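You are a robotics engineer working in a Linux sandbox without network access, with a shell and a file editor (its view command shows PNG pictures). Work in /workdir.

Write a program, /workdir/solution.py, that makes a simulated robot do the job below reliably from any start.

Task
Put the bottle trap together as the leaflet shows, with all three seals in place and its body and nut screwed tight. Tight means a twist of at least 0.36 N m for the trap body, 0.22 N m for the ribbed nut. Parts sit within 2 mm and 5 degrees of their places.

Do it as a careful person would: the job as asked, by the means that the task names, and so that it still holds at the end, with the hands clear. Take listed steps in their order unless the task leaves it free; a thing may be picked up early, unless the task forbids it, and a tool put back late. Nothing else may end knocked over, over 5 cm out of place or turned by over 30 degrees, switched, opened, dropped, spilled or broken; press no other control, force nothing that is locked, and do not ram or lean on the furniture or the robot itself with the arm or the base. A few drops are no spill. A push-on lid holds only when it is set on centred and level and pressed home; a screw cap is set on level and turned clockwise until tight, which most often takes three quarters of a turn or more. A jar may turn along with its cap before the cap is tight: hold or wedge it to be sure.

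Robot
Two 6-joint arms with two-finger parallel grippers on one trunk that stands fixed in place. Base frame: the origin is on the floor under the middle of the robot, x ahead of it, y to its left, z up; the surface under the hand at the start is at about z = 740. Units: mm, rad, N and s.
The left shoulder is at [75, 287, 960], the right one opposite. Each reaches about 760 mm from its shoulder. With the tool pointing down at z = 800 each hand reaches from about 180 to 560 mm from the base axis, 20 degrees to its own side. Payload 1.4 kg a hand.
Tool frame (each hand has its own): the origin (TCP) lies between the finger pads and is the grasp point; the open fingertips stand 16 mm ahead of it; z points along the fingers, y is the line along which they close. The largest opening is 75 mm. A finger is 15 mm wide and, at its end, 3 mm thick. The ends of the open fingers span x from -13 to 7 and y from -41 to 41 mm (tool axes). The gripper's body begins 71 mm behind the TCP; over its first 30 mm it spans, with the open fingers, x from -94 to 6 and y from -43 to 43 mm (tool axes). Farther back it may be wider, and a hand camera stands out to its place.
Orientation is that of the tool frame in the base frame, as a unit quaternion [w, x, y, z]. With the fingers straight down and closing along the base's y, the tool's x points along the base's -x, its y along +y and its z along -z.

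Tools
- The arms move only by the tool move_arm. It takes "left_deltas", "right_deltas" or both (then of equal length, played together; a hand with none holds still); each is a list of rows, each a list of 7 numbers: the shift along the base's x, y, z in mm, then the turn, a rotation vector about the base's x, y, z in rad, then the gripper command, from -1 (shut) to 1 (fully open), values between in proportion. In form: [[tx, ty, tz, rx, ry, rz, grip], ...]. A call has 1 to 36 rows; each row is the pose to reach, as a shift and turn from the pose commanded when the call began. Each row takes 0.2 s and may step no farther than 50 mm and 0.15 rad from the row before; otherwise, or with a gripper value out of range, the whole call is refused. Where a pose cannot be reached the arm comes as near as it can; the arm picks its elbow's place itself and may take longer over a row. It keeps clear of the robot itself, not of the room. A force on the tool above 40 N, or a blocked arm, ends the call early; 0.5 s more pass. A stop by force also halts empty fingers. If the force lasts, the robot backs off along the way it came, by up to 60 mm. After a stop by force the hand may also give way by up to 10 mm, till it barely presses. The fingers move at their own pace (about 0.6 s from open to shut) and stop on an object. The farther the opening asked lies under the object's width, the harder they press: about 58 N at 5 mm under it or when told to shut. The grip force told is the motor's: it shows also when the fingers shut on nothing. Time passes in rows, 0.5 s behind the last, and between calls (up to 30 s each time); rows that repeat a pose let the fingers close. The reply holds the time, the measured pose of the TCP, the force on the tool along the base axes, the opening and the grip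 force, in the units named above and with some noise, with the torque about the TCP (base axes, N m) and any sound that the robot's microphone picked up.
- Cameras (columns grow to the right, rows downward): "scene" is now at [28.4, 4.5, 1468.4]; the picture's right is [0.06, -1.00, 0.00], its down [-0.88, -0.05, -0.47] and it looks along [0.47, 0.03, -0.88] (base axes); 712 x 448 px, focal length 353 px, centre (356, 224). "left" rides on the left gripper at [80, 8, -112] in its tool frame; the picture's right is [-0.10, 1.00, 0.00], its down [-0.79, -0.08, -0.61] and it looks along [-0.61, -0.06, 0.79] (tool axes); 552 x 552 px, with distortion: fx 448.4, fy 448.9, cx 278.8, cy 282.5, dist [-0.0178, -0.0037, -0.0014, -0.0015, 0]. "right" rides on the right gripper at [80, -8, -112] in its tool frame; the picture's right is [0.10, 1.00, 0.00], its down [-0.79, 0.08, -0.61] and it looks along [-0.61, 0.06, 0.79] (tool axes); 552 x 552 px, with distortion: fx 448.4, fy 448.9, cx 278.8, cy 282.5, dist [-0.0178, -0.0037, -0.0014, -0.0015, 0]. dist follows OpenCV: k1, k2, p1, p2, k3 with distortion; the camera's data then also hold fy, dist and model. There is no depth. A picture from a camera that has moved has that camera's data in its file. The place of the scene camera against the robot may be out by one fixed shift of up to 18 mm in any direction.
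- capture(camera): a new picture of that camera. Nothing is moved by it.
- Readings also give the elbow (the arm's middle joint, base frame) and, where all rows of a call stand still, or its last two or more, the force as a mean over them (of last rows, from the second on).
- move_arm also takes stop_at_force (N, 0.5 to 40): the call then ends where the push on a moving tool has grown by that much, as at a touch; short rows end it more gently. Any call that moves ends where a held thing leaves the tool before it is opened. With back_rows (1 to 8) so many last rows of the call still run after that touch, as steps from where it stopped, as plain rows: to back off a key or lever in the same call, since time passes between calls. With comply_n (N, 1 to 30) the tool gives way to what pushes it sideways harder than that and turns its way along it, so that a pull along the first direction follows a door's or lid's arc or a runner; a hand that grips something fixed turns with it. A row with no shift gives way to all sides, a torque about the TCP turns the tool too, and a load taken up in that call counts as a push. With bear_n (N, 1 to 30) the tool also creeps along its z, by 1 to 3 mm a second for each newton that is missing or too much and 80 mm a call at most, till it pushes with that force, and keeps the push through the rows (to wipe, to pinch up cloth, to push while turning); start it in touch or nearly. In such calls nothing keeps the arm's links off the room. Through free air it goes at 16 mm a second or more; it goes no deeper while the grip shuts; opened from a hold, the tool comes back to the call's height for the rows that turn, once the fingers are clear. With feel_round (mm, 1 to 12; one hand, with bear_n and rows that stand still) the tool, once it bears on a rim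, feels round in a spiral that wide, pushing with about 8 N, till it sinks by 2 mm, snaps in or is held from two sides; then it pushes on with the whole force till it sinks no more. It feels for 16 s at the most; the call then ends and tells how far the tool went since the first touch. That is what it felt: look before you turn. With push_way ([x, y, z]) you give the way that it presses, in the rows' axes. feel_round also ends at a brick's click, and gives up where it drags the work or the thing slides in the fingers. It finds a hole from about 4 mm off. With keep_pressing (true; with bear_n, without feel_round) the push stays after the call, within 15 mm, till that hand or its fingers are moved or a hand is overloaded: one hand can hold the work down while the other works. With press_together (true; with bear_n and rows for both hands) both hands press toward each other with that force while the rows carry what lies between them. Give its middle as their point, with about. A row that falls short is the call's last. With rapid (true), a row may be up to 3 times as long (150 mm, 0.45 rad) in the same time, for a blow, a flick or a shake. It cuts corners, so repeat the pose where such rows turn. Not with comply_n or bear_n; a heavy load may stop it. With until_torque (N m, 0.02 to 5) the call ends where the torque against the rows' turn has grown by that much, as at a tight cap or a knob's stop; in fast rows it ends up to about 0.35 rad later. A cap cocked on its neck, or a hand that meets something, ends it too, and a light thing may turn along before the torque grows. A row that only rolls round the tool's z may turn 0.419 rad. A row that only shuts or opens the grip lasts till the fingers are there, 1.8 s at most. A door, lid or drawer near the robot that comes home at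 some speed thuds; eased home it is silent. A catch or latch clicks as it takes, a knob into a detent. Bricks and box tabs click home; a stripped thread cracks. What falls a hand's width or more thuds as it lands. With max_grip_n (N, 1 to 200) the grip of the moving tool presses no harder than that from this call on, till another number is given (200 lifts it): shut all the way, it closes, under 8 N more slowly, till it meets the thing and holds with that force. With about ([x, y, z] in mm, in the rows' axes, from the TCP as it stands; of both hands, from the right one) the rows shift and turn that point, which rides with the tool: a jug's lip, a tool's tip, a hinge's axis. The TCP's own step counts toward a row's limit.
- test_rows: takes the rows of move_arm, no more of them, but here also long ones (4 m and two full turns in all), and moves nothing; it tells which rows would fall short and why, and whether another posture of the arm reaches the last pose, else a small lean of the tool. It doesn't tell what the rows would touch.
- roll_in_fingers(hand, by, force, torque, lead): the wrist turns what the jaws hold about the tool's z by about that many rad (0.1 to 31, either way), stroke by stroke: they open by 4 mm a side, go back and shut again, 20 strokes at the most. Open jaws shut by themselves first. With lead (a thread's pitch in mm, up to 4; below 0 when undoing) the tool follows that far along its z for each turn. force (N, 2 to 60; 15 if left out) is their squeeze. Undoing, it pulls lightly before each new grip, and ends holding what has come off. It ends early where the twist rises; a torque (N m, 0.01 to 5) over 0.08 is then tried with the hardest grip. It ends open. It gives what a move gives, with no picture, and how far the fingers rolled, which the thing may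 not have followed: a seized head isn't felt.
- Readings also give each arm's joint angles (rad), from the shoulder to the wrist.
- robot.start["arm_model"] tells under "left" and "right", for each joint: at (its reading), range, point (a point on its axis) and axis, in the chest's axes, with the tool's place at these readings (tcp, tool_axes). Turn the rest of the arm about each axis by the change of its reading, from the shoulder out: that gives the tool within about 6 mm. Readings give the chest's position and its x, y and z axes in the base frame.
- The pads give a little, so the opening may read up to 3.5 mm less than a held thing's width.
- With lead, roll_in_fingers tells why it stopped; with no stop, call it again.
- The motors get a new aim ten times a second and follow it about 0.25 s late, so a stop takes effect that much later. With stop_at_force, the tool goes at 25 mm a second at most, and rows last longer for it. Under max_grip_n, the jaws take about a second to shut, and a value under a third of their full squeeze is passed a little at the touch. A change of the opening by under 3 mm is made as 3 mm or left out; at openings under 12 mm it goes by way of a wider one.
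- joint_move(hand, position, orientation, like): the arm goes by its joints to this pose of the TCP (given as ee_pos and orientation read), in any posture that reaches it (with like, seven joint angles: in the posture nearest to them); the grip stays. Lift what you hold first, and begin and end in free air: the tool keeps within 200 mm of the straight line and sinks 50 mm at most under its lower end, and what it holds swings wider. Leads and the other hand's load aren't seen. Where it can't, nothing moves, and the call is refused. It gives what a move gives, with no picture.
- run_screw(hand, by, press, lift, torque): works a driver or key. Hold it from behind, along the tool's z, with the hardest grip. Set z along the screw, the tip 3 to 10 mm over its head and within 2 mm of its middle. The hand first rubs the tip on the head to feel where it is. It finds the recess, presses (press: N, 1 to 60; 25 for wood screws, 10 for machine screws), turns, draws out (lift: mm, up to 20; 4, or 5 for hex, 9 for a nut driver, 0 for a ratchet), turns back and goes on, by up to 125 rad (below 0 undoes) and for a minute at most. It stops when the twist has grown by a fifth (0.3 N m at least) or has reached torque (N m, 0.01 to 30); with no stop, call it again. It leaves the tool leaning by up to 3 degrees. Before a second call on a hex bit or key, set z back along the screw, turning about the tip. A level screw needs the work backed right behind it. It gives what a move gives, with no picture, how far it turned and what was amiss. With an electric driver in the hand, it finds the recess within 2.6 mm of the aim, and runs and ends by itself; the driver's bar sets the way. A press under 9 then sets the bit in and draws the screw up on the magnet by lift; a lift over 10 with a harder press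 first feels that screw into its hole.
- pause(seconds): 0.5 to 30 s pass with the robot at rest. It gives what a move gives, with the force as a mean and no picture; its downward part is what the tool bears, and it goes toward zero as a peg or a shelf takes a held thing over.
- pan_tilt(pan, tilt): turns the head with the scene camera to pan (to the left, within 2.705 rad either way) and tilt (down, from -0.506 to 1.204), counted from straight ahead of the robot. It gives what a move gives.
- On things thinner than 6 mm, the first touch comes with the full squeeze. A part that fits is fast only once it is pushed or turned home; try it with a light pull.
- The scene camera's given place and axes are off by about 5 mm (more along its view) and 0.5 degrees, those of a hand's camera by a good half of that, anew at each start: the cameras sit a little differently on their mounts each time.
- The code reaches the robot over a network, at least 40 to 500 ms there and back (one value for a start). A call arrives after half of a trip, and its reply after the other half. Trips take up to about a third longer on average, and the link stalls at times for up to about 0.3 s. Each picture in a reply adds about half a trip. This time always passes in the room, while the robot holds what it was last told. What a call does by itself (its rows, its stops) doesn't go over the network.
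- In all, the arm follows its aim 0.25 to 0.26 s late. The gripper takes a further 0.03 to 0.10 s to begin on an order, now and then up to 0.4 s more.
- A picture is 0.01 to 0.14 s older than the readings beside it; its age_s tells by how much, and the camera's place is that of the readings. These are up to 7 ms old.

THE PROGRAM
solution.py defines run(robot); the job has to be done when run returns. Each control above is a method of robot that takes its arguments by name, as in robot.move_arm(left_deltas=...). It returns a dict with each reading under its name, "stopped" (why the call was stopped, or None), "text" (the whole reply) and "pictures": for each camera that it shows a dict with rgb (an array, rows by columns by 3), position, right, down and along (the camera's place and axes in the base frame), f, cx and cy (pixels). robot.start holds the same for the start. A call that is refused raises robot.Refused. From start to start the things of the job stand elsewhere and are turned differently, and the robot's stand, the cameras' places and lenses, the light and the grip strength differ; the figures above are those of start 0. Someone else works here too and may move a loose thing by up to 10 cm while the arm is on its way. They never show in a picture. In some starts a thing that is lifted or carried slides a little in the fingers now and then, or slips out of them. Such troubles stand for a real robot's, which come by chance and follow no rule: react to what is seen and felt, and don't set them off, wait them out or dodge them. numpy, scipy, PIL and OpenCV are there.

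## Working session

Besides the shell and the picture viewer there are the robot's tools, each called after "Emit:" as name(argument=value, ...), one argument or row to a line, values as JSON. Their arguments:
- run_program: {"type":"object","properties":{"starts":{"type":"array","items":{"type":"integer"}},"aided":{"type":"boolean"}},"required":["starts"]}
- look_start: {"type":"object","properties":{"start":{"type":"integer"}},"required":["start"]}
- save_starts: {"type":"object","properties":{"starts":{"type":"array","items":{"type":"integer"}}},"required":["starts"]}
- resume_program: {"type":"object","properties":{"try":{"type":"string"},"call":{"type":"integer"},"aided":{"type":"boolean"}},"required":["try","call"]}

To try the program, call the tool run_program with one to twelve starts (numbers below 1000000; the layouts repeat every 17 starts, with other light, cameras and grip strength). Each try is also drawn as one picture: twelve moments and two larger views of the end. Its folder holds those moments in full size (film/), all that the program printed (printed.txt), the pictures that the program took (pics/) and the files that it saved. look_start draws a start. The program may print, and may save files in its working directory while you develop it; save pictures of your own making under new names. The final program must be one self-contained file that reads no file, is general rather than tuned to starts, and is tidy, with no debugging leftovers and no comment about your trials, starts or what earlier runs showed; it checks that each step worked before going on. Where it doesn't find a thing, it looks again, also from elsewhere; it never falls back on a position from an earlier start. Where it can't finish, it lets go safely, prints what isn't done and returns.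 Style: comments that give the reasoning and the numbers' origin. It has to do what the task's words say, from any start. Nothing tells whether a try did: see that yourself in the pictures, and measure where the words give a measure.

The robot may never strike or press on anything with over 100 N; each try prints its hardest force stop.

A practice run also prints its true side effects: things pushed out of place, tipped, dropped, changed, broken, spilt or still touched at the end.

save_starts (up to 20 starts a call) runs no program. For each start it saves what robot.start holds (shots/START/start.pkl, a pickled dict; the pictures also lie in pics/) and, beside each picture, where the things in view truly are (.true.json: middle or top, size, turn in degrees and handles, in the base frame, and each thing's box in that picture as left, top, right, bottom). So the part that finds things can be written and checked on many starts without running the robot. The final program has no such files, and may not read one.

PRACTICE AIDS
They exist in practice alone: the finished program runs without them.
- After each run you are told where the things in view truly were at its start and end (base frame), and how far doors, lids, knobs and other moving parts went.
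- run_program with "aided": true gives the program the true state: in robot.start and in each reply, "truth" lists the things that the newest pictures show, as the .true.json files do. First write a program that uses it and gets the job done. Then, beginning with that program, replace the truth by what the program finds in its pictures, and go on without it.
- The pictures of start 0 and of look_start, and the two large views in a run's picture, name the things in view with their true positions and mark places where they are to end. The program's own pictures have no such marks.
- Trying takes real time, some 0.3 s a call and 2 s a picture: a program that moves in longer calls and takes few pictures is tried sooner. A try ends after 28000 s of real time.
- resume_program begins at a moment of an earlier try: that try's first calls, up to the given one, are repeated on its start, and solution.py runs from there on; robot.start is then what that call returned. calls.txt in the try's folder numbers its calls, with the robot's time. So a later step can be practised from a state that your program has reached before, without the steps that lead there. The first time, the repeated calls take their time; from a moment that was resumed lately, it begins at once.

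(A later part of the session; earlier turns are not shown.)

```bash
cd /workdir; cat src/i_job.py
```

```text
# ---------------------------------------------------------------------------------------------------------------
# The job.

# The leaflet's steps 2 to 8, after the cup has been stood up. Heights are those of the part's middle over that of
# its base: where its lower end comes to a narrow mouth, where it rests, and where it ends when screwed down.
# The twists (N m) are those asked for plus 0.2, twice what the joints' friction can add to the reading.
Step = collections.namedtuple("Step", "base mouths rest home twist")
STEPS = {
    "seal": Step("cup", [28.2], 17.4, 17.4, None),
    "body": Step("cup", [67.5], 65.3, 59.5, 0.36 + 0.2),
    "tube": Step("body", [89.5, 73.2], -11.5, -11.5, None),
    "cone": Step("body", [44.8], 41.2, 41.2, None),
    "nut": Step("body", [54.0], 45.6, 38.4, 0.22 + 0.2),
    "pipe": Step("body", [89.0], 69.7, 69.7, None),
    "washer": Step("pipe", [43.6], 38.0, 38.0, None),
}
PITCH = 3.0
HOLD = Grasp(-15.0, 55.5, 200, play=20)  # the cup by its ribs, against the twist


def clockwise(angles):
    return np.array([pose(rotation=turn(-Z * angle)) for angle in angles])


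def height_over_cup(name):
    return 0.0 if name == "cup" else STEPS[name].home + height_over_cup(STEPS[name].base)


def lowest_held(name, tip):
    """How far down a part can be taken: to its rest, unless the fingertips come to the rim of its base before that."""
    return max(STEPS[name].rest - 1, PARTS[STEPS[name].base].half + 1.5 - tip)


class Fitter(Handler):
    def __init__(self, robot):
        super().__init__(robot)
        self.cup = self.parts["cup"]
        self.caught, self.tight = set(), set()  # names of the parts whose threads hold, and are tight

    def undone(self):
        return [name for name, step in STEPS.items()
                if self.parts[name].parent is not self.parts[step.base] or step.twist and name not in self.tight]

    def pin(self, frame, reference, T, shifts, tilt):
        """Take in, as if measured, that the frame has about this place and axis in the reference's axes."""
        seen = coaxial(self.world.relative(frame, reference)[0], T)
        self.world.observe(frame, reference, seen, np.linalg.inv(spread_of(shifts, (tilt, tilt, 1000))))

    # -- Where to build

    def arc(self, hand, part, T, tool):
        """The tool's poses on the longest arc through which the hand can turn the part at pose T clockwise."""
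        poses = T @ clockwise(np.arange(0, 4 * np.pi, 0.1)) @ tool
        able = self.ease(hand, poses, GRASPS[part.name][0].opening, [part, *self.family(self.cup)]) > 0.2
        return max(np.split(poses, np.flatnonzero(~able)), key=len)[1:]

    def site_worth(self, sites):
        """How well the parts up to the next screwed one can be brought to the cup at each of these poses."""
        worth = np.zeros(len(sites))
        for name in self.undone():
            part, step, grasp = self.parts[name], STEPS[name], GRASPS[name][0]
            low = lowest_held(name, grasp.tip) + 2
            targets = [raised(site, height_over_cup(step.base) + low) for site in sites]
            if not self.holder(part) and name not in self.caught:
                plans = self.plans(part, [part.pose()], targets, step.mouths[0] + 20 - low)
                worth += [np.clip(plan.worth, -0.5, 0.8) for plan in plans]
            if step.twist:
                spans = [max(len(self.arc(hand, part, raised(T, 20), grasp.plumb)) for hand in self.hands) for T in targets]
                return worth + np.minimum(spans, 38) / 10
        return worth

    def stand_up(self):
        """Stand the cup, with what is on it, where there is room and the next parts can be fitted."""
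        handle = self.parts[next((name for name in ("nut", "body") if name in self.caught), "cup")]
        hand, lift = self.holder(handle), (inv(self.cup.pose()) @ handle.pose())[2, 3]
        here = inv(self.board.pose()) @ self.cup.pose()
        loose = "seal" not in self.undone() and "body" not in self.caught or "tube" not in self.undone() and "nut" not in self.caught
        if not hand and loose and here[2, 2] > np.cos(6 * DEG):
            return self.stands()  # moving it would spill what lies loose on it
        spots, rooms = self.spots(self.cup, 32, 14)
        if not len(spots):
            raise Stuck("no room on the board")
        sites = np.array([pose(spot + self.cup.shape.half * Z) for spot in spots])
        if hand:
            ease = np.array([self.roll_ease(hand, T, 25)[1].max() for T in raised(sites, lift)])
        else:
            ease = np.array([plan.ease for plan in self.plans(handle, [handle.pose()], raised(sites, lift))])
        # Near the robot's middle line the second hand can come to look on.
        worth = np.minimum(rooms, 70) / 70 + 3 * np.clip(ease, 0, 0.5) - np.abs(spots[:, 1]) / 300 - 10 * (ease < 0.05)
        best = np.argsort(-worth)[:6]
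        best = best[np.argmax(worth[best] + self.site_worth(sites[best]))]
        self.log("site", spots[best], rooms[best], ease[best], worth[best])
        target = raised(sites[best], lift)
        self.set_down(hand or self.fetch(handle, target, 25), target)
        self.stands()

    def stands(self):
        """The cup is seen to stand; the board tells its height and tilt better than any picture."""
        here = inv(self.board.pose()) @ self.cup.pose()
        if here[2, 2] < np.cos(8 * DEG):
            raise Stuck("the cup does not stand")
        floor = min((0, TABLE - BOARD_TOP), key=lambda height: abs(here[2, 3] - self.cup.shape.half - height))
        self.pin(self.cup, self.board, pose((*here[:2, 3], floor + self.cup.shape.half)), (1000, 1000, 0.4), 0.2)
        self.cup.standing = True

    # -- Putting a part on

    def watch(self, hand, target, then=()):
        """Bring the other hand's camera to look on, at right angles to this hand's own, which judges depth poorly."""
        other = self.other(hand)
        side = unit(np.cross(Z, hand.eye.pose()[:3, 3] - target))
        wish, stances = side * np.sign(side[1] * other.side) + 0.6 * Z, [hand.q, *(hand.solve(T) for T in then)]
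        self.travel(other, self.viewpoints(other, target, (255, 290, 330, 380), wish, stances), first=False)

    def look_twice(self, hand, *things):
        """Look with both hands' cameras. Returns the better quality of each part."""
        views = [self.look(each.name, *things) for each in (self.other(hand), hand)]
        self.log("looks", [(thing.name, [view[thing] and round(view[thing], 2) for view in views]) for thing in things])
        return {part: max(view[part] or 0 for view in views) for part in views[0]}

    def align(self, hand, base, height):
        """Hold the part over its base at this height, centred to 0.8 mm: the closest fits have about that play."""
        part = hand.load
        for _ in range(6):
            self.jolt(base, 1, 1)
            self.jolt(part, 1, 1.5)
            seen = self.look_twice(hand, base, part)
            if not any(seen[member] for member in self.family(base)):
                raise self.lose(base)
            T = inv(base.pose()) @ part.pose()
            miss = (T @ [0, 0, -part.shape.half, 1])[:2]
            self.log("align", part.name, T[:3, 3], miss, T[:2, 2] / DEG)
            if seen[part] and np.hypot(*miss) < 0.8 and abs(T[2, 3] - height) < 2.5 and T[2, 2] > np.cos(1.5 * DEG):
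                return
            if seen[part]:
                self.settle(hand, self.aimed(hand, base.pose() @ pose(height * Z)), 0.6)
        raise Stuck("the %s could not be centred" % part.name)

    def lower(self, hand, base, height):
        """Take the part down to this height. Tells whether it got there; on a rim the soft arm just lags behind."""
        self.glide(hand, self.aimed(hand, base.pose() @ pose(height * Z)), speed=30, free=False)
        T = inv(base.pose()) @ hand.load.pose()
        self.log("lower", hand.load.name, height, T[:3, 3], hand.force)
        return T[2, 3] < height + 4

    def insert(self, hand, base):
        """Bring the part through each mouth and as far down as the fingers can go."""
        part, step = hand.load, STEPS[hand.load.name]
        corners = np.array([(x, y * hand.opening / 2, 16) for x in (-7, 7) for y in (-1, 1)])
        for mouth in step.mouths:
            for _ in range(3):
                self.align(hand, base, mouth + 4.5)
                low = lowest_held(part.name, moved(inv(part.pose()) @ hand.pose(), corners)[:, 2].min())
                if self.lower(hand, base, max(mouth - 8, low)):
                    break
                self.glide(hand, self.aimed(hand, base.pose() @ pose((mouth + 4.5) * Z)), speed=30)
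            else:
                raise Stuck("the %s does not go in" % part.name)
        if low < mouth - 8 and not self.lower(hand, base, low):
            raise Stuck("the %s does not go down" % part.name)

    def put_on(self, part):
        step = STEPS[part.name]
        base, low = self.parts[step.base], lowest_held(part.name, GRASPS[part.name][0].tip) + 2
        rise = step.mouths[0] + 20 - low
        hand = self.holder(part) or self.fetch(part, raised(base.pose(), low), rise)
        T = self.carry(hand, raised(base.pose(), low), rise)
        self.watch(hand, base.pose()[:3, 3] + base.shape.half * Z, [T, T @ STANDOFF])
        try:
            self.insert(hand, base)
        except Stuck:
            if hand.holds():
                self.glide(hand, raised(self.aimed(hand, raised(base.pose(), low)), rise), speed=30)
            raise
        self.release(hand)
        self.check_seat(hand, part, base, step.rest)

    def check_seat(self, hand, part, base, height):
        """See that the part has fallen onto its seat; it may be anywhere on the way there."""
        seat = coaxial(part.pose(), base.pose() @ pose(height * Z))
        fall = abs(gap(part.pose(), seat)[2])
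        part.reset(base, inv(base.pose()) @ between(part.pose(), seat, 0.7), spread_of((1.5, 1.5, 1.5 + fall / 2), (4, 4, 5)))
        part.hang(GROUND, 0)
        self.jolt(base, 1.5, 2)
        seen = self.look_twice(hand, base, part)
        T = inv(base.pose()) @ part.pose()
        self.log("seat", part.name, seen[part], T[:3, 3] - height * Z, T[:2, 2] / DEG)
        # The tube vanishes in the body, so there only a clear sight of it speaks against its being home.
        if seen[part] < (0.6 if part.name == "tube" else 0.35):
            if part.name != "tube":
                raise self.lose(part)
        elif np.linalg.norm(T[:3, 3] - height * Z) > 3 or T[2, 2] < np.cos(6 * DEG):
            raise Stuck("the %s is not on its seat" % part.name)
        part.reset(base, coaxial(T, pose(height * Z)), spread_of((0.4, 0.4, 0.5), (0.7, 0.7, 3)))

    # -- Screwing

    def start_thread(self, part):
        """Turn the part by one stroke while leaning on it. The light cup turns along, but by less, so that the thread
        catches; then all can be lifted by it."""
        grasp = GRASPS[part.name][0]
        arcs = {hand: self.arc(hand, part, part.pose(), grasp.plumb) for hand in self.hands}
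        hand = max(self.hands, key=lambda hand: len(arcs[hand]) + 0.005 * hand.side * part.pose()[1, 3])
        if len(arcs[hand]) < 15:
            raise Stuck("no hand can turn the " + part.name)
        self.close_in(hand, part, grasp, inv(part.pose()) @ arcs[hand][0], arcs[hand][::8])
        self.clasp(hand, part, grasp, 200)
        stood = self.cup.pose()
        self.pass_to(part, hand)
        q = hand.solve(stood @ clockwise(0.1 * np.arange(len(arcs[hand]))) @ inv(stood) @ hand.pose())
        # The joints are springs: each is aimed as far beyond as its share of 7 N takes.
        aims = q + hand.trim - 7e-3 * hand.kin.jacobian(q)[:, 2] / hand.STIFFNESS
        self.drive({hand: np.vstack([(hand.aim + aims[0]) / 2, aims[0], aims])})
        self.relax(hand)
        self.glide(hand, raised(hand.pose(), 20))
        self.watch(hand, stood[:3, 3] + 40 * Z)
        picture = self.picture(self.other(hand).name)
        self.measure(picture, self.board)
        view = inv(picture.eye.pose())
        came, stayed = (match(picture, self.cup.shape, view @ T, spread_of(2, 2)).quality for T in (self.cup.pose(), stood))
        self.log("lifted", part.name, len(arcs[hand]), came, stayed)
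        if stayed > came:
            part.hang(hand, 0)
            self.cup.reset(GROUND, stood, spread_of((3, 3, 1), (0.3, 0.3, 10)))
        else:
            self.caught.add(part.name)
            part.doubt(spread_of((0, 0, 1.5), 0))
        if part.name == "nut":
            self.find_outlet([picture, self.picture(hand.name)])

    def find_outlet(self, pictures):
        """The body has turned along with the nut by an unknown angle."""
        body, spread = self.parts["body"], spread_of(1.5, (2, 2, 6))
        views = [(picture, inv(picture.eye.pose())) for picture in pictures]
        scores = [sum(Fit(picture, body.shape, view @ T, view @ T, spread, self.blockers(view, body)).quality
                      for picture, view in views) for T in body.pose() @ ROLLS]
        self.log("outlet", np.array(scores) * 10)
        body.local = body.local @ ROLLS[np.argmax(scores)]
        body.doubt(spread_of(0, (0, 0, 8)))

    def present(self, hand):
        """Hold the assembly aslant before the chest, and take its cup with the other hand."""
        part, other = hand.load, self.other(hand)
        tool = inv(self.cup.pose()) @ hand.pose()
        options = []
        for x, y, z, lean, way in itertools.product((380, 420), (40, 80), (910, 940), (50, 65), (120, 135)):
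            T = pose((x, -hand.side * y, z), turn(Z * hand.side * way * DEG) @ turn(Y * lean * DEG))
            arc, ease = self.arc(hand, part, T, tool), self.access(other, T @ HOLD.level, 75, 0, self.family(part))
            if len(arc):
                leeway = min(hand.kin.leeway(hand.solve(arc[len(arc) // 2])), other.kin.leeway(other.solve(T @ HOLD.level[ease.argmax()])))
                options.append((min(len(arc) / 38, 1) + ease.max() + leeway, arc[0], T @ HOLD.level))
        _, T, holds = max(options, key=lambda option: option[0])
        if not self.travel(hand, [hand.solve(T)]):
            raise Stuck("no way to hold the trap up")
        holds = self.cup.pose() @ HOLD.level
        ease = self.access(other, holds, 75, 0, self.family(part)) + np.minimum(other.kin.leeway(other.solve(holds)), 0.6)
        self.log("station", _, self.cup.pose()[:3, 3], self.cup.pose()[:3, 2], ease.max())
        self.close_in(other, self.cup, HOLD, HOLD.level[ease.argmax()])
        self.clasp(other, self.cup, HOLD, HOLD.force)
        self.pass_to(self.cup, other)

    def roll_path(self, hand, T, axis, way):
        """Joint angles at every 0.02 rad while the tool turns from pose T about the axis, as far as the wrist goes."""
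        q = hand.solve(axis @ clockwise(way * 0.02 * np.arange(300)) @ inv(axis) @ T)
        return q[:20 + np.argmax(hand.kin.leeway(q[20:]) < 0.05)]

    def regrip(self, hand, part):
        """Turn the open hand back and take the part again."""
        grasp = GRASPS[part.name][0]
        self.jolt(part, 1, 1.5)
        self.look_twice(hand, self.cup, part)
        path = self.roll_path(hand, coaxial(hand.pose(), part.pose() @ grasp.plumb), part.pose(), -1)
        self.follow({hand: np.vstack([hand.q, path[::4]])})
        self.clasp(hand, part, grasp, 200)

    def wind(self, hand, part):
        """Turn the part till its twist is reached or the wrist is at its end, and tell which. It runs on till the
        torque rises, and is then tightened in steps, reading the twist at both wrists."""
        axis, wanted = part.pose(), STEPS[part.name].twist
        path = self.roll_path(hand, hand.pose(), axis, 1)
        k, twist = 0, 0.0
        while twist < wanted and k < len(path) - 1:
            if twist < 0.15 and k < len(path) - 6:
                self.drive({hand: path[k + 5::5] + hand.trim}, until_torque=0.2)
                k = np.abs(path[:, 5] - hand.q[5]).argmin()
            # Thread and arms together give way by a radian for 1.6 to 2.5 N m.
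            k = min(k + int(np.clip((wanted - twist) / 2.5 / 0.02, 1, 6)), len(path) - 1)
            self.drive({hand: path[[k, k]] + hand.trim})
            twist = (hand.moment - self.other(hand).moment) @ axis[:3, 2] / 2
            self.log("wind", k * 0.02 / DEG, twist, hand.moment @ axis[:3, 2])
        turned = abs(hand.q[5] - path[0, 5])
        part.local = part.local @ pose(-PITCH * turned / (2 * np.pi) * Z, turn(-Z * turned))
        part.doubt(spread_of((0, 0, 0.3), (0, 0, 4)))
        return twist >= wanted

    def tighten(self, part):
        if not any(hand.load is self.cup for hand in self.hands):
            self.present(self.holder(part))
        hand, keeper = sorted(self.hands, key=lambda hand: hand.load is self.cup)
        for _ in range(8):  # about four strokes are needed
            if not hand.load:
                self.regrip(hand, part)
            if self.wind(hand, part):
                break
            self.unclasp(hand, GRASPS[part.name][0].opening)
        else:
            raise Stuck("the %s does not get tight" % part.name)
        self.tight.add(part.name)
        self.relax(hand)
        self.unclasp(keeper, HOLD.opening)
        self.pass_to(part, hand)
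        self.glide(keeper, keeper.pose() @ STANDOFF)
        self.log("tight", part.name, part.local[:3, 3])
        part.reset(part.parent, coaxial(part.local, pose(STEPS[part.name].home * Z)), spread_of(0.3, (0.3, 0.3, 6)))
        self.look_twice(hand, self.cup, part)

    # -- The whole

    def take_stock(self):
        """After a mishap: see what the hands still hold."""
        self.take_reply(self.robot.pause(seconds=1))
        dropped = {hand: hand.load for hand in self.hands if hand.load and not hand.holds()}
        for hand in dropped:
            hand.load = None
        for hand, part in dropped.items():
            if self.holder(part):
                self.pass_to(part, self.holder(part))
            self.lose(part)
            self.fingers(hand, GRASPS[part.name][0].opening)

    def advance(self):
        """Do the first thing that is still to do."""
        name = self.undone()[0]
        part, body = self.parts[name], self.parts["body"]
        lost = [other for other in self.parts.values() if other is other.root() and not other.known]
        if lost:
            sought = body if lost[0] is body.root() else lost[0]
            self.find([sought], sought.pose()[:3, 3])
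        elif name in self.caught and self.holder(part):
            self.tighten(part)
        elif not self.cup.standing:
            self.stand_up()
        elif part.parent is self.parts[STEPS[name].base]:
            self.start_thread(part)
        else:
            self.put_on(part)

    def finish(self):
        """Put down whatever is held, and take the hands away."""
        for hand in self.hands:
            if hand.load and self.other(hand).load and hand.load is self.cup:
                self.unclasp(hand, HOLD.opening)
                self.pass_to(self.cup, self.other(hand))
                self.glide(hand, hand.pose() @ STANDOFF)
        for hand in self.hands:
            if hand.load:
                stops = [self.resting(hand.load, spot) for spot in self.spots(hand.load, 32, 14)[0]]
                self.set_down(hand, max(stops, key=lambda T: min(self.roll_ease(hand, T, 25)[1].max(), 0.5)))
        self.park(*self.hands)
```

```bash
cd /workdir; for f in dev/mk.sh dev/devlib.py dev/x21.py dev/x22.py dev/x23.py dev/lg.sh dev/dry.py dev/redo.py dev/rp.py dev/ov.py dev/pics.py; do echo "=== $f"; cat $f; done; df -h /workdir | tail -1; du -sh runs
```

```text
=== dev/mk.sh
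#!/bin/bash
# build solution.py from the sources plus an experiment
cd /workdir; cat src/*.py dev/devlib.py "$@" > solution.py; python -c "import ast;ast.parse(open('solution.py').read())"
=== dev/devlib.py

# ---- development only
import pickle,time,os,traceback
np.set_printoptions(precision=1,suppress=True,linewidth=200)
NAMES={'trap cup':'cup','cup seal':'seal','trap body':'body','dip tube':'tube','cone washer':'cone','ribbed nut':'nut','inlet pipe':'pipe','flat washer':'washer','trap parts board':'board'}
SS=np.array([1,1,1,DEG,DEG,DEG])
def LOG(*a):
    with open('log.txt','a') as f: print(*[round(float(x),2) if isinstance(x,(float,np.floating)) else x for x in a],file=f)
class Recorder:
    def __init__(s,robot,limit=900,keep=True):
        s.r=robot; s.start=robot.start; s.n=0; s.limit=limit; s.truth={}; s.t=0; s.t0=time.time(); s.keep=keep; s.Refused=robot.Refused
        s.note('start',{},robot.start)
    def note(s,name,kw,r):
        s.t=r.get('time_s',s.t)
        for t in r.get('truth',[]):
            if t['name'] in NAMES: s.truth[NAMES[t['name']]]=dict(t,n=s.n)
        if s.keep:
            with open('replies.pkl','ab') as f: pickle.dump((name,kw,dict(r)),f)
        ex=[l for l in r.get('text','').split('\n') if l and not l.startswith(('left_','right_','chest','head','time_s','left joints','right joints'))]
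        if ex and name not in('capture','start'): LOG('   TEXT',s.n,ex)
    def __getattr__(s,name):
        if name.startswith('__') or name=='r': raise AttributeError(name)
        def call(**kw):
            s.n+=1
            if s.n>s.limit: raise SystemExit('too many calls')
            r=getattr(s.r,name)(**kw); s.note(name,kw,r); return r
        return call
def say(rig,*a): LOG('[%d %.0f/%.0f]'%(rig.robot.n,rig.robot.t,time.time()-rig.robot.t0),*a)
Rig.log=say
def truepose(n,t):
    if n=='board': return pose(t['centre'][:2]+[750],turn(Z*t['yaw']*DEG))
    R=turn(Z*t['yaw']*DEG)@turn(X*t['tilt']*DEG)
    return pose(t['centre']-13.5*R[:,0]*(n=='body'),R)
def priors(rig):
    tr=rig.robot.truth
    D=rig.board.pose()@inv(truepose('board',tr['board']))
    for n,p in rig.parts.items():
        if n in tr:
            T=D@truepose(n,tr[n]); p.reset(GROUND,T,level_spread(T,4,1 if n=='body' else .5,3 if n=='body' else .3,3)); p.found=True
def tru(rig,*names):
    say(rig,'TRUTH',*['%s %s tilt %s yaw %s @%d;'%(n,t['centre'],t['tilt'],t['yaw'],t['n']) for n in names for t in [rig.robot.truth[n]]])
_mask=Rig.mask
def _keep(self,picture):
    _mask(self,picture); self.last_picture=picture
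Rig.mask=_keep
_look=Rig.look
def _looked(self,camera,*things,**kw):
    r=_look(self,camera,*things,**kw); P=self.last_picture
    im=np.clip(P.rgb*(150/max(np.percentile(P.rgb,90),1)),0,255).astype(np.uint8); im=cv2.resize(im,None,fx=2,fy=2)
    view=inv(P.eye.pose())
    for t in [self.board,*self.parts.values()]:
        if t.known:
            for u,v in Outline(P,t.shape,view@t.pose(),self.blockers(view,t)).pixels:
                cv2.circle(im,(int(round(2*u+.5)),int(round(2*v+.5))),1,(0,255,0) if r.get(t) else (255,0,255),-1)
    cv2.imwrite('o%03d.jpg'%self.robot.n,im[:,:,::-1],[1,85])
    with open('looks.pkl','ab') as f: pickle.dump(dict(n=self.robot.n,camera=camera,f=P.f,centre=P.centre,rgb=P.rgb.astype(np.float16),free=np.packbits(P.free),poses={k:view@t.pose() for k,t in self.parts.items() if t.known},quality={t.name:q for t,q in r.items()}),f)
    return r
Rig.look=_looked
def frames(rig):
    d={'ground':GROUND,'board':rig.board,'leaflet':rig.leaflet,**rig.parts}
    for h in rig.hands: d.update({h.name:h,h.name+'_base':h.base})
    d.update({k+'_eye':e for k,e in rig.eyes.items()})
    return d
def checkpoint(rig):
    F=frames(rig); name={id(v):k for k,v in F.items()}
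    def pack(o): return {k:('@',name[id(v)]) if id(v) in name else v for k,v in vars(o).items() if id(v) in name or v is None or isinstance(v,(set,np.ndarray,float,int,bool,np.floating,np.bool_))}
    st={k:pack(o) for k,o in F.items()}; st['rig']=pack(rig)
    pickle.dump((st,rig.world.cov,rig.robot.n,rig.robot.truth),open('cp%03d.pkl'%rig.robot.n,'wb')); say(rig,'CHECKPOINT')
def restore(cls,robot,folder,call,limit=900):
    st,cov,n,truth=pickle.load(open('/workdir/runs/%s/cp%03d.pkl'%(folder,call),'rb'))
    k=folder.split('start')[1]; first=pickle.load(open('/workdir/runs/%s/start.pkl'%folder,'rb'))
    rec=Recorder(robot,limit); rec.start=first; rec.n=n; rec.truth=truth
    pickle.dump(first,open('start.pkl','wb'))
    rig=cls(rec); F=frames(rig); F['rig']=rig
    for k,d in st.items():
        for a,v in d.items(): setattr(F[k],a,F[v[1]] if isinstance(v,tuple) else v)
    rig.world.cov=cov
    for h in rig.hands: h.tool=None
    return rig
def fresh(cls,robot,limit=900):
    pickle.dump(dict(robot.start),open('start.pkl','wb'))
    return cls(Recorder(robot,limit))
=== dev/x21.py
def report(rig):
    tr=rig.robot.truth
    if 'cup' not in tr: return
    say(rig,'TRUTH',*['%s %s t%s @%d;'%(n,[int(v) for v in t['centre']],t['tilt'],t['n']) for n,t in tr.items() if n!='board' and t['n']>=rig.robot.n-4])
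def job(rig,begin=True,most=10):
    troubles=0; troubled=False
    if begin:
        rig.begin(); rig.find(list(rig.parts.values())); checkpoint(rig)
    while rig.undone() and troubles<most:
        try:
            if troubled: troubled=False; rig.take_stock()
            rig.advance()
        except Stuck as e:
            troubles+=1; troubled=True; say(rig,'TROUBLE',e); print('trouble at',rig.robot.n,e)
        report(rig); checkpoint(rig)
    rig.finish(); print('undone',rig.undone())
    import resource; say(rig,'END',rig.undone(),'MEM',resource.getrusage(0).ru_maxrss/1e3,'CPU',time.process_time())
def guarded(f,*a,**k):
    try: f(*a,**k)
    except BaseException:
        LOG(traceback.format_exc()); print(traceback.format_exc()[-500:])
=== dev/x22.py
def run(robot):
    guarded(job,fresh(Fitter,robot,900),most=4)
=== dev/x23.py
def rel(rig,part,base):
    T=inv(base.pose())@part.pose(); return T
def tube_trials(rig):
    hand=rig.holder(rig.parts['tube']); part,base=rig.parts['tube'],rig.parts['body']
    T=rig.carry(hand,raised(base.pose(),2),107); rig.watch(hand,base.pose()[:3,3]+41*Z,[T,T@STANDOFF])
    rig.align(hand,base,94); rig.lower(hand,base,81.5)
    k=0
    for variant in ('star','wobble','both','star','wobble','both','star','wobble','both','feel','feel'):
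        k+=1
        try: rig.align(hand,base,77.7)
        except Stuck as e: say(rig,e)
        off=1.6*np.array([np.cos(k*2.4),np.sin(k*2.4),0])
        B=base.pose()@pose(off)
        rig.glide(hand,rig.aimed(hand,B@pose(69*Z)),speed=30,free=False)
        T=rel(rig,part,base); say(rig,variant,'down',off,T[:3,3])
        if T[2,3]>71:
            if variant=='feel':
                rig.drive({hand:np.array([hand.aim]*3)},bear_n=3,feel_round=3,push_way=[0,0,-1]); hand.aim=hand.q
            else:
                a=np.arange(1,25)*np.pi/4; r=np.minimum(np.minimum(a/4,1),a[::-1]/2-.39)
                lat={'star':3,'wobble':0,'both':2}[variant]; tilt={'star':0,'wobble':4,'both':3}[variant]*DEG
                P=[B@pose((lat*s*np.cos(x),lat*s*np.sin(x),69-48.45),turn(tilt*s*np.array([-np.sin(x),np.cos(x),0])))@pose(48.45*Z) for x,s in zip(a,r)]
                q=hand.solve(np.array([rig.aimed(hand,p) for p in P]))
                rig.drive({hand:q+hand.trim})
            T=rel(rig,part,base); say(rig,variant,'after',T[:3,3],'IN' if T[2,3]<71 else 'blocked')
        rig.glide(hand,rig.aimed(hand,base.pose()@pose(80*Z)),speed=30)
        rig.jolt(base,2,1); rig.look_twice(hand,base,part); tru(rig,'cup')
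def ring_trials(rig,name,base,height):
    part,base=rig.parts[name],rig.parts[base]; grasp=GRASPS[name][0]; hand=rig.hands[name=='seal']
    for drag in (0,5,5):
        T=rel(rig,part,base); high=-unit(T[:3,2]*[1,1,0]); wall=abs(grasp.poses[11,0,1,3])
        radial=part.pose()[:3,:3]@unit((T[:3,:3].T@high)*[1,1,0])
        top=part.pose()[:3,3]+wall*radial+part.shape.half*Z
        out=unit(radial*[1,1,0]); way=out if name=='seal' else -out
        P=np.array([pose(top,np.c_[np.cross(s*out,-Z),s*out,-Z]@turn(Y*t*DEG))@pose(-(16+7*abs(np.sin(t*DEG)))*Z) for s in (1,-1) for t in (0,-15,15)])
        e=rig.access(hand,raised(P,8),6,25,[part]); P=P[np.argmax(e-.01*np.array([0,1,1,0,1,1]))]; say(rig,'ease',e)
        tool=inv(part.pose())@P
        hand.grip=-1
        rig.travel(hand,[hand.solve(P@STANDOFF)],[P])
        for so in (20,6):
            rig.jolt(part,1,1); rig.jolt(base,1,1); rig.look_twice(hand,base,part); rig.settle(hand,raised(part.pose()@tool,so),1)
        P=part.pose()@tool
        rig.glide(hand,raised(P,-3),speed=30,free=False); say(rig,'pressed',hand.pose()[:3,3]-P[:3,3],hand.force)
        if drag: rig.glide(hand,pose(drag*way-3*Z)@P,speed=30,free=False); say(rig,'dragged',hand.pose()[:3,3]-P[:3,3],way)
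        rig.glide(hand,raised(hand.pose(),40))
        try: rig.check_seat(hand,part,base,height); tru(rig,name,base.name); return
        except Stuck as e: say(rig,e); tru(rig,name,base.name)
def run(robot):
    t=robot.start['time_s']
    if t>600: guarded(ring_trials,restore(Fitter,robot,'028_start13',374),'washer','pipe',38)
    elif t>300: guarded(tube_trials,restore(Fitter,robot,'028_start5',231))
    else: guarded(ring_trials,restore(Fitter,robot,'028_start1',55),'seal','cup',17.4)
=== dev/lg.sh
#!/bin/bash
# lg.sh run from to
awk -v a=${2:-0} -v b=${3:-9999} '{ if (match($0,/^\[[0-9]+/)) n=substr($0,2,RLENGTH-1)+0; if (n>=a && n<=b) print }' /workdir/runs/$1/log.txt | grep -v "CHECKPOINT" | cut -c1-${4:-250}
=== dev/dry.py
# dry run: kinematic robot, perfect sensing.  dry.py layout[f] ...
exec(open('/workdir/dev/rp.py').read())
import json
CP={0:('027_start17',27),2:('027_start19',17),3:('027_start20',31),6:('027_start23',28),7:('027_start24',40),8:('027_start25',11),14:('027_start31',17),15:('027_start32',15),16:('027_start33',24)}
class Bot:
    class Refused(Exception): pass
    def __init__(s,rig):
        s.rig=rig; s.cmd={h.name:h.kin.forward(h.aim)[0] for h in rig.hands}; s.open={h.name:h.opening for h in rig.hands}; s.t=0; s.n=0; s.t0=time.time(); s.truth={}; s.width=0; s.worst=[]
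    def reply(s):
        r=dict(stopped=None,text='')
        for h,T in s.cmd.items():
            x,y,z,w=Rotation.from_matrix(T[:3,:3]).as_quat()
            r.update({h+'_ee_pos':T[:3,3],h+'_orientation':[w,x,y,z],h+'_grip_width':s.open[h],h+'_ft_force':[0,0,0],h+'_moment':[0,0,0],h+'_finger_force':0})
        return r
    def move_arm(s,**kw):
        s.n+=1
        for hand in s.rig.hands:
            h=hand.name
            if h+'_deltas' in kw:
                rows=np.array(kw[h+'_deltas']); assert len(rows)<=36
                d=np.diff(np.vstack([np.zeros(7),rows]),axis=0)
                assert np.linalg.norm(d[:,:3],axis=1).max()<=50
                Rs=[np.eye(3)]+[turn(r[3:6]) for r in rows]
                assert max(np.linalg.norm(turn_of(b@a.T)) for a,b in zip(Rs,Rs[1:]))<.15
                T=s.cmd[h]; s.cmd[h]=pose(T[:3,3]+rows[-1,:3],Rs[-1]@T[:3,:3]); n=len(rows)
                g=37.5*(rows[-1,6]+1); s.open[h]=g if g>0 else s.width if 'max_grip_n' in kw else s.open[h]
                q=hand.kin.inverse(s.cmd[h]); a=s.rig.apart(hand,q)
                if a<10 and not any(x.load is s.rig.cup for x in s.rig.hands) and s.rig.other(hand).load is None or a<-3: say(s.rig,'   !! arms',a)
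                if hand.kin.leeway(q)<-.01: say(s.rig,'   !! leeway',hand.kin.leeway(q))
        s.t+=n*.2+1.1
        return s.reply()
    def pause(s,**kw): return s.reply()
class Dry(Fitter):
    def look(s,camera,*things): s.robot.n+=1; return {p:.7 for p in s.parts.values()}
    def picture(s,camera):
        class P: eye=s.eyes[camera]
        return P
    def measure(s,*a,**k): return .7
    def find_outlet(s,p): pass
    def clasp(s,hand,part,grasp,force): s.robot.width=grasp.width; super().clasp(hand,part,grasp,force)
    def check_seat(s,hand,part,base,h): part.reset(base,coaxial(inv(base.pose())@part.pose(),pose(h*Z)),spread_of(.3,.3))
    def wind(s,hand,part):
        super().wind(hand,part); s.k=getattr(s,'k',0)+1; return s.k%2==0
    def watch(s,hand,target,then=()):
        q=s.other(hand).q; super().watch(hand,target,then); e=s.other(hand).eye.pose()[:3,3]-target; o=hand.eye.pose()[:3,3]-target
        say(s,'watch','moved' if np.abs(q-s.other(hand).q).max()>1e-3 else 'STAYED','dist %.0f slant %.0f apart %.0f'%(np.linalg.norm(e),angle_between(e,Z)/DEG,angle_between(e*[1,1,0],o*[1,1,0])/DEG))
class M: quality=.5
match=lambda *a,**k:M
Hand.FRICTION=np.zeros(6)
def world(k,flip=False):
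    if k in CP: rig=offline(*CP[k],cls=Dry)
    else:
        st=pickle.load(open(f'/workdir/shots/{k}/start.pkl','rb'))
        class R: start=st
        rig=Dry(R); T={}
        for f in glob.glob(f'/workdir/shots/{k}/pics/*.true.json'):
            for t in json.load(open(f))['things']:
                if t['name'] in NAMES: T[NAMES[t['name']]]=t
        for n,t in T.items():
            th=rig.board if n=='board' else rig.parts[n]; P=truepose(n,t)
            if flip and abs(P[2,2])<.5: P=P@pose(rotation=turn(X*np.pi))
            th.reset(GROUND,P,spread_of(1,1)); th.found=True
        rig.leaflet.reset(GROUND,rig.board.pose()@pose((0,235,-10)),spread_of(1,1)); rig.leaflet.found=True
    for h in rig.hands: h.aim=h.q; h.trim=np.zeros(6)
    rig.robot=Bot(rig); return rig
_say=say
QUIET=('close in','clasp','held','looks','align','lower','wind','tight','lifted','set down','carry')
Rig.log=lambda rig,*a: None if a[0] in QUIET else _say(rig,*a)
def dry(rig):
    tr=0
    while rig.undone() and tr<2:
        try: rig.advance()
        except Stuck as e: tr+=1; say(rig,'TROUBLE',e)
    try: rig.finish()
    except Stuck as e: say(rig,'TROUBLE',e)
    say(rig,'END',rig.undone())
if __name__=='__main__':
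    for a in sys.argv[1:]:
        print('#### layout',a); dry(world(int(a.rstrip('f')),a.endswith('f')))
=== dev/redo.py
# replay a run offline with the code that ran it, up to a call; gives `rig`
exec(open('/workdir/dev/rp.py').read())
class Halt(BaseException): pass
def redo(run,cp,upto,cls=None):
    rig=offline(run,cp,cls); L=replies(run); off=int(open(f'/workdir/runs/{run}/off').read()) if os.path.exists(f'/workdir/runs/{run}/off') else 0
    class R:
        n=cp; t=0; t0=time.time(); truth={}; Refused=Exception
        def __getattr__(s,name):
            def call(**kw):
                if s.n>=upto: raise Halt()
                s.n+=1; assert L[s.n-off][0]==name,(s.n,name,L[s.n-off][0]); return L[s.n-off][2]
            return call
    rig.robot=R()
    try:
        while True: rig.advance()
    except Halt: pass
    return rig
=== dev/rp.py
# offline: replay the replies of a run
import glob,pickle,sys,time
for _f in sorted(glob.glob(__import__('os').environ.get('SRC','/workdir/src')+'/*.py'))+['/workdir/dev/devlib.py']: exec(compile(open(_f).read(),_f,'exec'))
def LOG(*a): print(*[round(float(x),2) if isinstance(x,(float,np.floating)) else x for x in a])
def replies(p):
    f=open('/workdir/runs/%s/replies.pkl'%p,'rb'); L=[]
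    while True:
        try: L.append(pickle.load(f))
        except EOFError: return L
class Replay:
    class Refused(Exception): pass
    def __init__(s,run): s.L=replies(run); s.start=s.L[0][2]; s.k=0
    def __getattr__(s,name):
        def call(**kw):
            s.k+=1
            assert s.L[s.k][0]==name,(s.k,name,s.L[s.k][0])
            return s.L[s.k][2]
        return call
def sheet(ims,n,name):
    ims=list(ims)
    while len(ims)%n: ims.append(ims[0]*0)
    cv2.imwrite('/workdir/pics/'+name,np.vstack([np.hstack(ims[i:i+n]) for i in range(0,len(ims),n)])[:,:,::-1].astype(np.uint8))
Rig.look=_look
def offline(folder,call,cls=None):
    class R: start={}; Refused=Exception
    cwd=os.getcwd(); os.chdir('/tmp')
    rig=restore(cls or Fitter,R,folder,call); os.chdir(cwd); return rig
=== dev/ov.py
import sys,cv2,numpy as np
# ov.py run n1 n2 ... [crop] : sheet of overlays
run=sys.argv[1]; ims=[]
for a in sys.argv[2:]:
    n,*c=a.split(':'); im=cv2.imread(f'/workdir/runs/{run}/o{int(n):03d}.jpg')
    if c:
        x,y,w=map(int,c[0].split(',')); im=im[y:y+w,x:x+w]
    im=cv2.resize(im,(500,500),interpolation=cv2.INTER_AREA); cv2.putText(im,n,(5,20),0,.7,(0,255,255),2); ims.append(im)
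while len(ims)%3 and len(ims)>3: ims.append(ims[0]*0)
cv2.imwrite('/workdir/pics/a.png',np.vstack([np.hstack(ims[i:i+3]) for i in range(0,len(ims),3)]))
=== dev/pics.py
exec(open('/workdir/dev/rp.py').read())
# pics.py size run:n,n,n ...
S=int(sys.argv[1]); ims=[]
for a in sys.argv[2:]:
    run,ns=a.split(':'); L=replies(run); off=int(open(f'/workdir/runs/{run}/off').read()) if os.path.exists(f'/workdir/runs/{run}/off') else 0
    for n in map(int,ns.split(',')):
        p=list(L[n-off][2]['pictures'].values())[0]['rgb'].astype(np.float32)
        im=cv2.resize(np.clip(p*170/np.percentile(p,90),0,255).astype(np.uint8),(S,S),interpolation=cv2.INTER_AREA)
        cv2.putText(im,str(n),(5,20),0,.7,(255,255,0),2); ims.append(im)
sheet(ims,min(len(ims),1500//S),'a.png')
/dev/vda        252G  5.9G   76G   8% /
4.3G	runs
```

```bash
cd /workdir; ls runs | tail -30; ls runs/028_start4 | head -20; cat runs/028_start4/printed.txt | head -40; dev/lg.sh 028_start4 0 999 170 | grep -v "wind\|TRUTH" | head -150
```

```text
026_start19
026_start20
026_start22
026_start23
026_start24
026_start25
026_start28
026_start31
026_start32
026_start33
027_start17
027_start19
027_start20
027_start23
027_start24
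027_start25
027_start31
027_start32
027_start33
028_start1
028_start12
028_start13
028_start2
028_start4
028_start5
028_start7
028_start9
029_start1
030_start5
031_start13
calls.txt
cp018.pkl
cp034.pkl
cp064.pkl
cp106.pkl
cp119.pkl
cp157.pkl
cp165.pkl
cp206.pkl
cp237.pkl
cp265.pkl
cp279.pkl
cp316.pkl
cp324.pkl
cp360.pkl
cp389.pkl
film
film.png
log.txt
looks.pkl
undone []
[5 6/8] snapshot [-275.7 -118.6   15. ] 370 203 left
[5 6/25] found seal 0.85 [-113.9  -50.5   10.6] [-0.1  0.  10. ] [(0.55, 'body'), (0.54, 'tube'), (0.45, 'body')]
[7 15/30] snapshot [-223.8  -74.8   30.8] 260 152 left
[7 15/37] found body 0.66 [-223.2  -73.    28.6] [ 9.6  2.8 -0.4] [(0.54, 'tube'), (0.44, 'body'), (0.41, 'tube')]
[9 22/42] snapshot [-203.5  123.4   43.7] 260 149 left
[9 22/46] found tube 0.57 [-203.9  117.3   48.5] [-0.1 -0.1 10. ] [(0.37, 'nut'), (0.36, 'tube'), (0.34, 'tube')]
[11 27/50] snapshot [   5.7 -116.1   15. ] 370 132 left
[11 27/56] found washer 0.9 [197.8 -47.9   7.4] [-0.   0.2 10. ] [(0.87, 'cone'), (0.7, 'nut'), (0.65, 'pipe')]
[11 27/56] found cone 0.87 [106.9 -47.5   8.5] [-0.2  0.1 10. ] [(0.7, 'nut'), (0.65, 'pipe'), (0.57, 'cup')]
[13 35/61] snapshot [ 138.9 -125.5    6.5] 260 81 right
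[16 42/68] snapshot [ 23.1 -89.5  39.8] 260 73 left
[16 42/72] found pipe 0.65 [ 21.4 -89.4  39.9] [-0.1  0.  10. ] [(0.61, 'nut'), (0.59, 'cup'), (0.37, 'nut')]
[16 42/72] found nut 0.61 [ 136.5 -126.1    8.1] [-0.  0. 10.] [(0.59, 'cup'), (0.37, 'nut'), (0.31, 'nut')]
[18 47/75] snapshot [18.3 65.9 24.8] 260 68 left
[18 47/75] found cup 0.62 [18.3 65.8 24.9] [-0.1 -0.  10. ] []
[18 47/76] site [421.4 107.1 750. ] 23.86 1.0 1.48
[18 47/76] plan cup 1.0 left tilt 15.0
[20 51/80] close in cup 0.6
[22 53/82] close in cup 0.58
[24 57/84] clasp cup 58.5 15.7
[26 58/88] held cup 0.55 [-1.1  1.  -0.2  0.1  0.2  0.2]
[26 58/88] carry cup 1.0
[34 68/100] set down cup 0.59 [-0.2 -1.1 -0.7  0.1 -0.1 40.2]
[34 68/101] plan seal 1.0 left tilt 0.0
[36 73/105] close in seal 0.8
[38 75/107] close in seal 0.79
[42 82/112] clasp seal 2.9 18.2
[44 83/115] held seal 0.79 [ 0.1 -0.   1.8  0.2  1.3 -0. ]
[44 83/115] carry seal 1.0
[48 91/128] looks [('cup', [0.61, 0.5]), ('seal', [0.7, 0.71])]
[48 91/128] align seal [ 1.8 -0.6 48.5] [ 1.8 -0.6] [-0.2  0.7]
[55 99/141] looks [('cup', [0.6, 0.49]), ('seal', [0.7, 0.77])]
[55 99/141] align seal [-1.4  0.6 32.5] [-1.5  0.6] [ 0.5 -0.3]
[58 101/145] looks [('cup', [0.6, 0.41]), ('seal', [0.74, 0.81])]
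[58 101/145] align seal [-0.5 -0.3 31.3] [-0.5 -0.3] [ 0.3 -0.3]
[59 103/146] lower seal 31.13 [-0.9 -0.4 31.8] [ 3.3 -2.  -0.2]
[64 107/152] looks [('cup', [0.65, 0.64]), ('seal', [0.62, 0.89])]
[64 107/152] seat seal 0.89 [-0.1  0.5 -0.4] [-1.2 -0.7]
[64 107/152] plan body 0.33 left tilt 75.0
[66 111/155] close in body 0.63
[68 113/157] close in body 0.65
[72 119/161] clasp body 43.8 52.6
[74 120/164] held body 0.58 [ 0.4  1.7  1.2 -0.2  0.3  0.2]
[74 120/164] carry body 1.0
[78 128/174] looks [('cup', [0.69, None]), ('body', [0.61, 0.47])]
[78 128/174] align body [ 0.   0.1 86.9] [-0.5 -1.6] [0.8 2.3]
[85 136/186] looks [('cup', [0.72, None]), ('body', [0.64, 0.49])]
[85 136/186] align body [-0.8  1.3 69.9] [-0.8  1.7] [ 0.  -0.5]
[89 140/191] looks [('cup', [0.65, None]), ('body', [0.64, 0.48])]
[89 140/191] align body [ 0.5 -0.2 72.2] [ 1.  -0.4] [-0.6  0.3]
[93 142/195] looks [('cup', [0.64, None]), ('body', [0.65, 0.51])]
[93 142/195] align body [ 0.   0.8 72.1] [-0.3  1. ] [ 0.5 -0.3]
[100 150/204] looks [('cup', [0.64, None]), ('body', [0.63, 0.47])]
[100 150/204] align body [-0.2 -0.6 72.7] [ 0.  -0.6] [-0.3  0. ]
[101 152/206] lower body 64.3 [-0.4 -1.  66.3] [-0.4  0.2 -3.7]
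[106 156/212] looks [('cup', [0.75, None]), ('body', [0.63, 0.56])]
[106 156/212] seat body 0.63 [1.1 0.5 0.4] [-0.7 -0.8]
[109 165/217] close in body 0.66
[111 167/220] close in body 0.62
[113 171/222] clasp body 43.8 53.2
[119 188/249] lifted body 42 0.44 0.21
[121 202/271] station 2.56 [377.5 -35.6 927.9] [-0.6  0.6  0.5] 1.6
[123 205/277] close in cup 0.84
[125 207/282] close in cup 0.75
[128 212/291] clasp cup 54.3 53.4
[135 227/316] looks [('cup', [0.66, 0.63]), ('body', [0.57, 0.46])]
[137 238/327] clasp body 43.6 52.9
[144 252/354] looks [('cup', [0.67, 0.55]), ('body', [0.0, 0.55])]
[146 262/368] clasp body 43.8 53.1
   TEXT 148 ['stopped in row 16 (left hand): the torque grew by the amount asked; the commanded pose is now the measured one']
[155 281/403] tight body [-0.  -0.2 58.9]
[157 281/406] looks [('cup', [0.82, 0.51]), ('body', [0.51, 0.42])]
[157 281/407] site [461.5 254.3 750. ] 77.85 1.0 1.65
[157 281/407] carry body 1.0
[165 293/424] set down body 0.5 [  1.5  -1.8   1.4   0.   -0.6 119.3]
[165 293/424] plan tube 1.0 left tilt 30.0
[167 297/427] close in tube 0.7
[169 299/429] close in tube 0.66
[172 304/433] clasp tube 36.5 25.7
[174 306/435] held tube 0.58 [ 1.  -0.3 -1.  -0.   0.  -1.3]
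[174 306/435] carry tube 1.0
[178 312/446] looks [('body', [0.62, None]), ('tube', [0.72, 0.59])]
[178 312/446] align tube [  0.3   1.3 110.2] [0.5 1.5] [-0.2 -0.1]
[182 316/452] looks [('body', [0.65, None]), ('tube', [0.69, 0.6])]
[182 316/452] align tube [-0.2  1.1 94.2] [-0.2  1.5] [ 0.  -0.4]
[185 318/456] looks [('body', [0.66, None]), ('tube', [0.69, 0.6])]
[185 318/456] align tube [-0.3  0.5 94.1] [-0.3  0.7] [ 0.1 -0.3]
[186 321/458] lower tube 81.5 [-0.   0.2 84. ] [0.3 0.3 0.7]
[188 321/460] looks [('body', [0.66, 0.67]), ('tube', [0.67, 0.59])]
[188 321/460] align tube [ 0.6  0.2 84. ] [0.8 0.3] [-0.3 -0.1]
[195 328/470] looks [('body', [0.67, 0.68]), ('tube', [0.69, 0.57])]
[195 328/470] align tube [-0.5 -0.5 77.6] [-0.7 -0.7] [0.3 0.1]
[199 331/475] looks [('body', [0.66, 0.67]), ('tube', [0.68, 0.59])]
[199 331/475] align tube [-0.   0.2 78.7] [-0.1  0.5] [ 0.1 -0.4]
[200 334/477] lower tube 65.2 [ 1.2 -0.4 66.6] [-0.4 -0.3 -0.2]
[201 337/482] lower tube 1.16 [0.7 0.2 1.5] [-0.5  0.4  1.4]
[206 341/488] looks [('body', [0.63, 0.7]), ('tube', [0.54, 0.0])]
[206 341/488] seat tube 0.54 [-2.3  2.   4.3] [-2.6  1.1]
[206 341/489] plan cone 1.0 left tilt 15.0
[209 349/493] close in cone 0.91
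[211 351/495] close in cone 0.9
[214 356/499] clasp cone 4.2 22.3
[216 358/502] held cone 0.87 [-1.1  0.4 -1.4 -1.6  0.5  0.1]
[216 358/502] carry cone 1.0
[220 365/512] looks [('body', [0.68, 0.56]), ('cone', [0.78, 0.87])]
[220 365/512] align cone [ 1.3 -0.6 63.6] [ 1.3 -0.6] [-1.2 -0.1]
[227 373/521] looks [('body', [0.65, 0.48]), ('cone', [0.86, 0.87])]
[227 373/521] align cone [-0.8 -0.4 49.8] [-0.8 -0.4] [-0.1 -0.2]
[231 377/527] looks [('body', [0.66, 0.46]), ('cone', [0.84, 0.88])]
[231 377/527] align cone [ 0.1 -0.7 49.1] [ 0.1 -0.6] [-0.1 -0.1]
[232 379/528] lower cone 41.38 [ 0.1 -0.4 42.8] [ 0.2 -0.7  0.7]
[237 383/534] looks [('body', [0.63, 0.58]), ('cone', [0.92, 0.91])]
[237 383/534] seat cone 0.92 [-0.  -0.1 -0.2] [ 0.3 -0.4]
[237 383/534] plan nut 1.0 left tilt 15.0
[240 391/538] close in nut 0.63
[242 393/541] close in nut 0.62
[244 397/543] clasp nut 52.8 26.2
[246 398/546] held nut 0.64 [ 0.2  0.1 -1.   0.1 -0.7 -1.4]
[246 398/546] carry nut 1.0
[250 406/556] looks [('body', [0.58, 0.58]), ('nut', [0.68, 0.53])]
[250 406/556] align nut [-0.8  0.2 73.6] [-0.8  0.2] [-0.1  0.5]
[253 408/561] looks [('body', [0.61, 0.63]), ('nut', [0.62, 0.59])]
[253 408/561] align nut [-0.6  0.8 58.6] [-0.6  0.8] [0.  0.3]
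[259 414/570] looks [('body', [0.61, 0.65]), ('nut', [0.56, 0.58])]
[259 414/570] align nut [ 0.7 -0.3 59. ] [ 0.7 -0.2] [-0.  -0.6]
[260 417/572] lower nut 46.98 [-0.  -0.5 49.9] [0.5 0.2 1.1]
[265 421/579] looks [('body', [0.63, 0.63]), ('nut', [0.63, 0.5])]
[265 421/579] seat nut 0.63 [0.2 0.4 0.5] [-0.3 -0.5]
[268 429/586] close in nut 0.55
[270 432/588] close in nut 0.49
[272 435/592] clasp nut 53.0 52.9
[278 453/630] lifted nut 42 0.36 0.22
[279 453/633] outlet [ 9.   9.2  8.8  8.4  7.8  7.9  6.7  6.3  6.4  5.9  6.6  6.9  7.6  7.9 11.9  9.7 10.1 10.   8.9  8.8  8.4  8.2  9.   9.1]
[281 468/660] station 2.53 [378.3 -75.1 925.6] [-0.4  0.8  0.5] 1.6
[283 471/666] close in cup 0.79
[286 474/673] close in cup 0.71
[288 478/680] clasp cup 54.8 53.2
[295 494/717] looks [('cup', [0.64, None]), ('nut', [None, 0.49])]
[297 504/734] clasp nut 52.8 52.7
[304 517/765] looks [('cup', [0.64, 0.65]), ('nut', [None, 0.5])]
[306 527/780] clasp nut 52.6 53.2
   TEXT 308 ['stopped in row 20 (left hand): the torque grew by the amount asked; the commanded pose is now the measured one']
[314 545/816] tight nut [ 0.1 -0.2 36.7]
[316 545/820] looks [('cup', [0.79, 0.67]), ('nut', [None, 0.5])]
[316 545/821] site [472.3 135.3 750. ] 81.22 0.66 2.05
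[316 545/821] carry nut 0.66
[324 563/851] set down nut 0.59 [  0.1   0.8   0.5   0.3  -0.6 164.7]
[324 563/851] plan pipe 1.0 left tilt 30.0
[326 568/855] close in pipe 0.66
[328 570/857] close in pipe 0.64
```

```bash
cd /workdir; ls pics | head -50; ls runs/028_start4 | grep -v "^o[0-9]\|^cp"; ls start0/pics
```

```text
a.png
all0.png
all1.png
all2.png
b.png
c.png
cup.png
f_left.png
f_right.png
leaf_a.png
leaf_b.png
leaf_c.png
nut.png
pipe.png
calls.txt
film
film.png
log.txt
looks.pkl
pics
printed.txt
replies.pkl
solution.py
start.pkl
000_left.json
000_left.png
000_right.json
000_right.png
000_scene.json
000_scene.png
```

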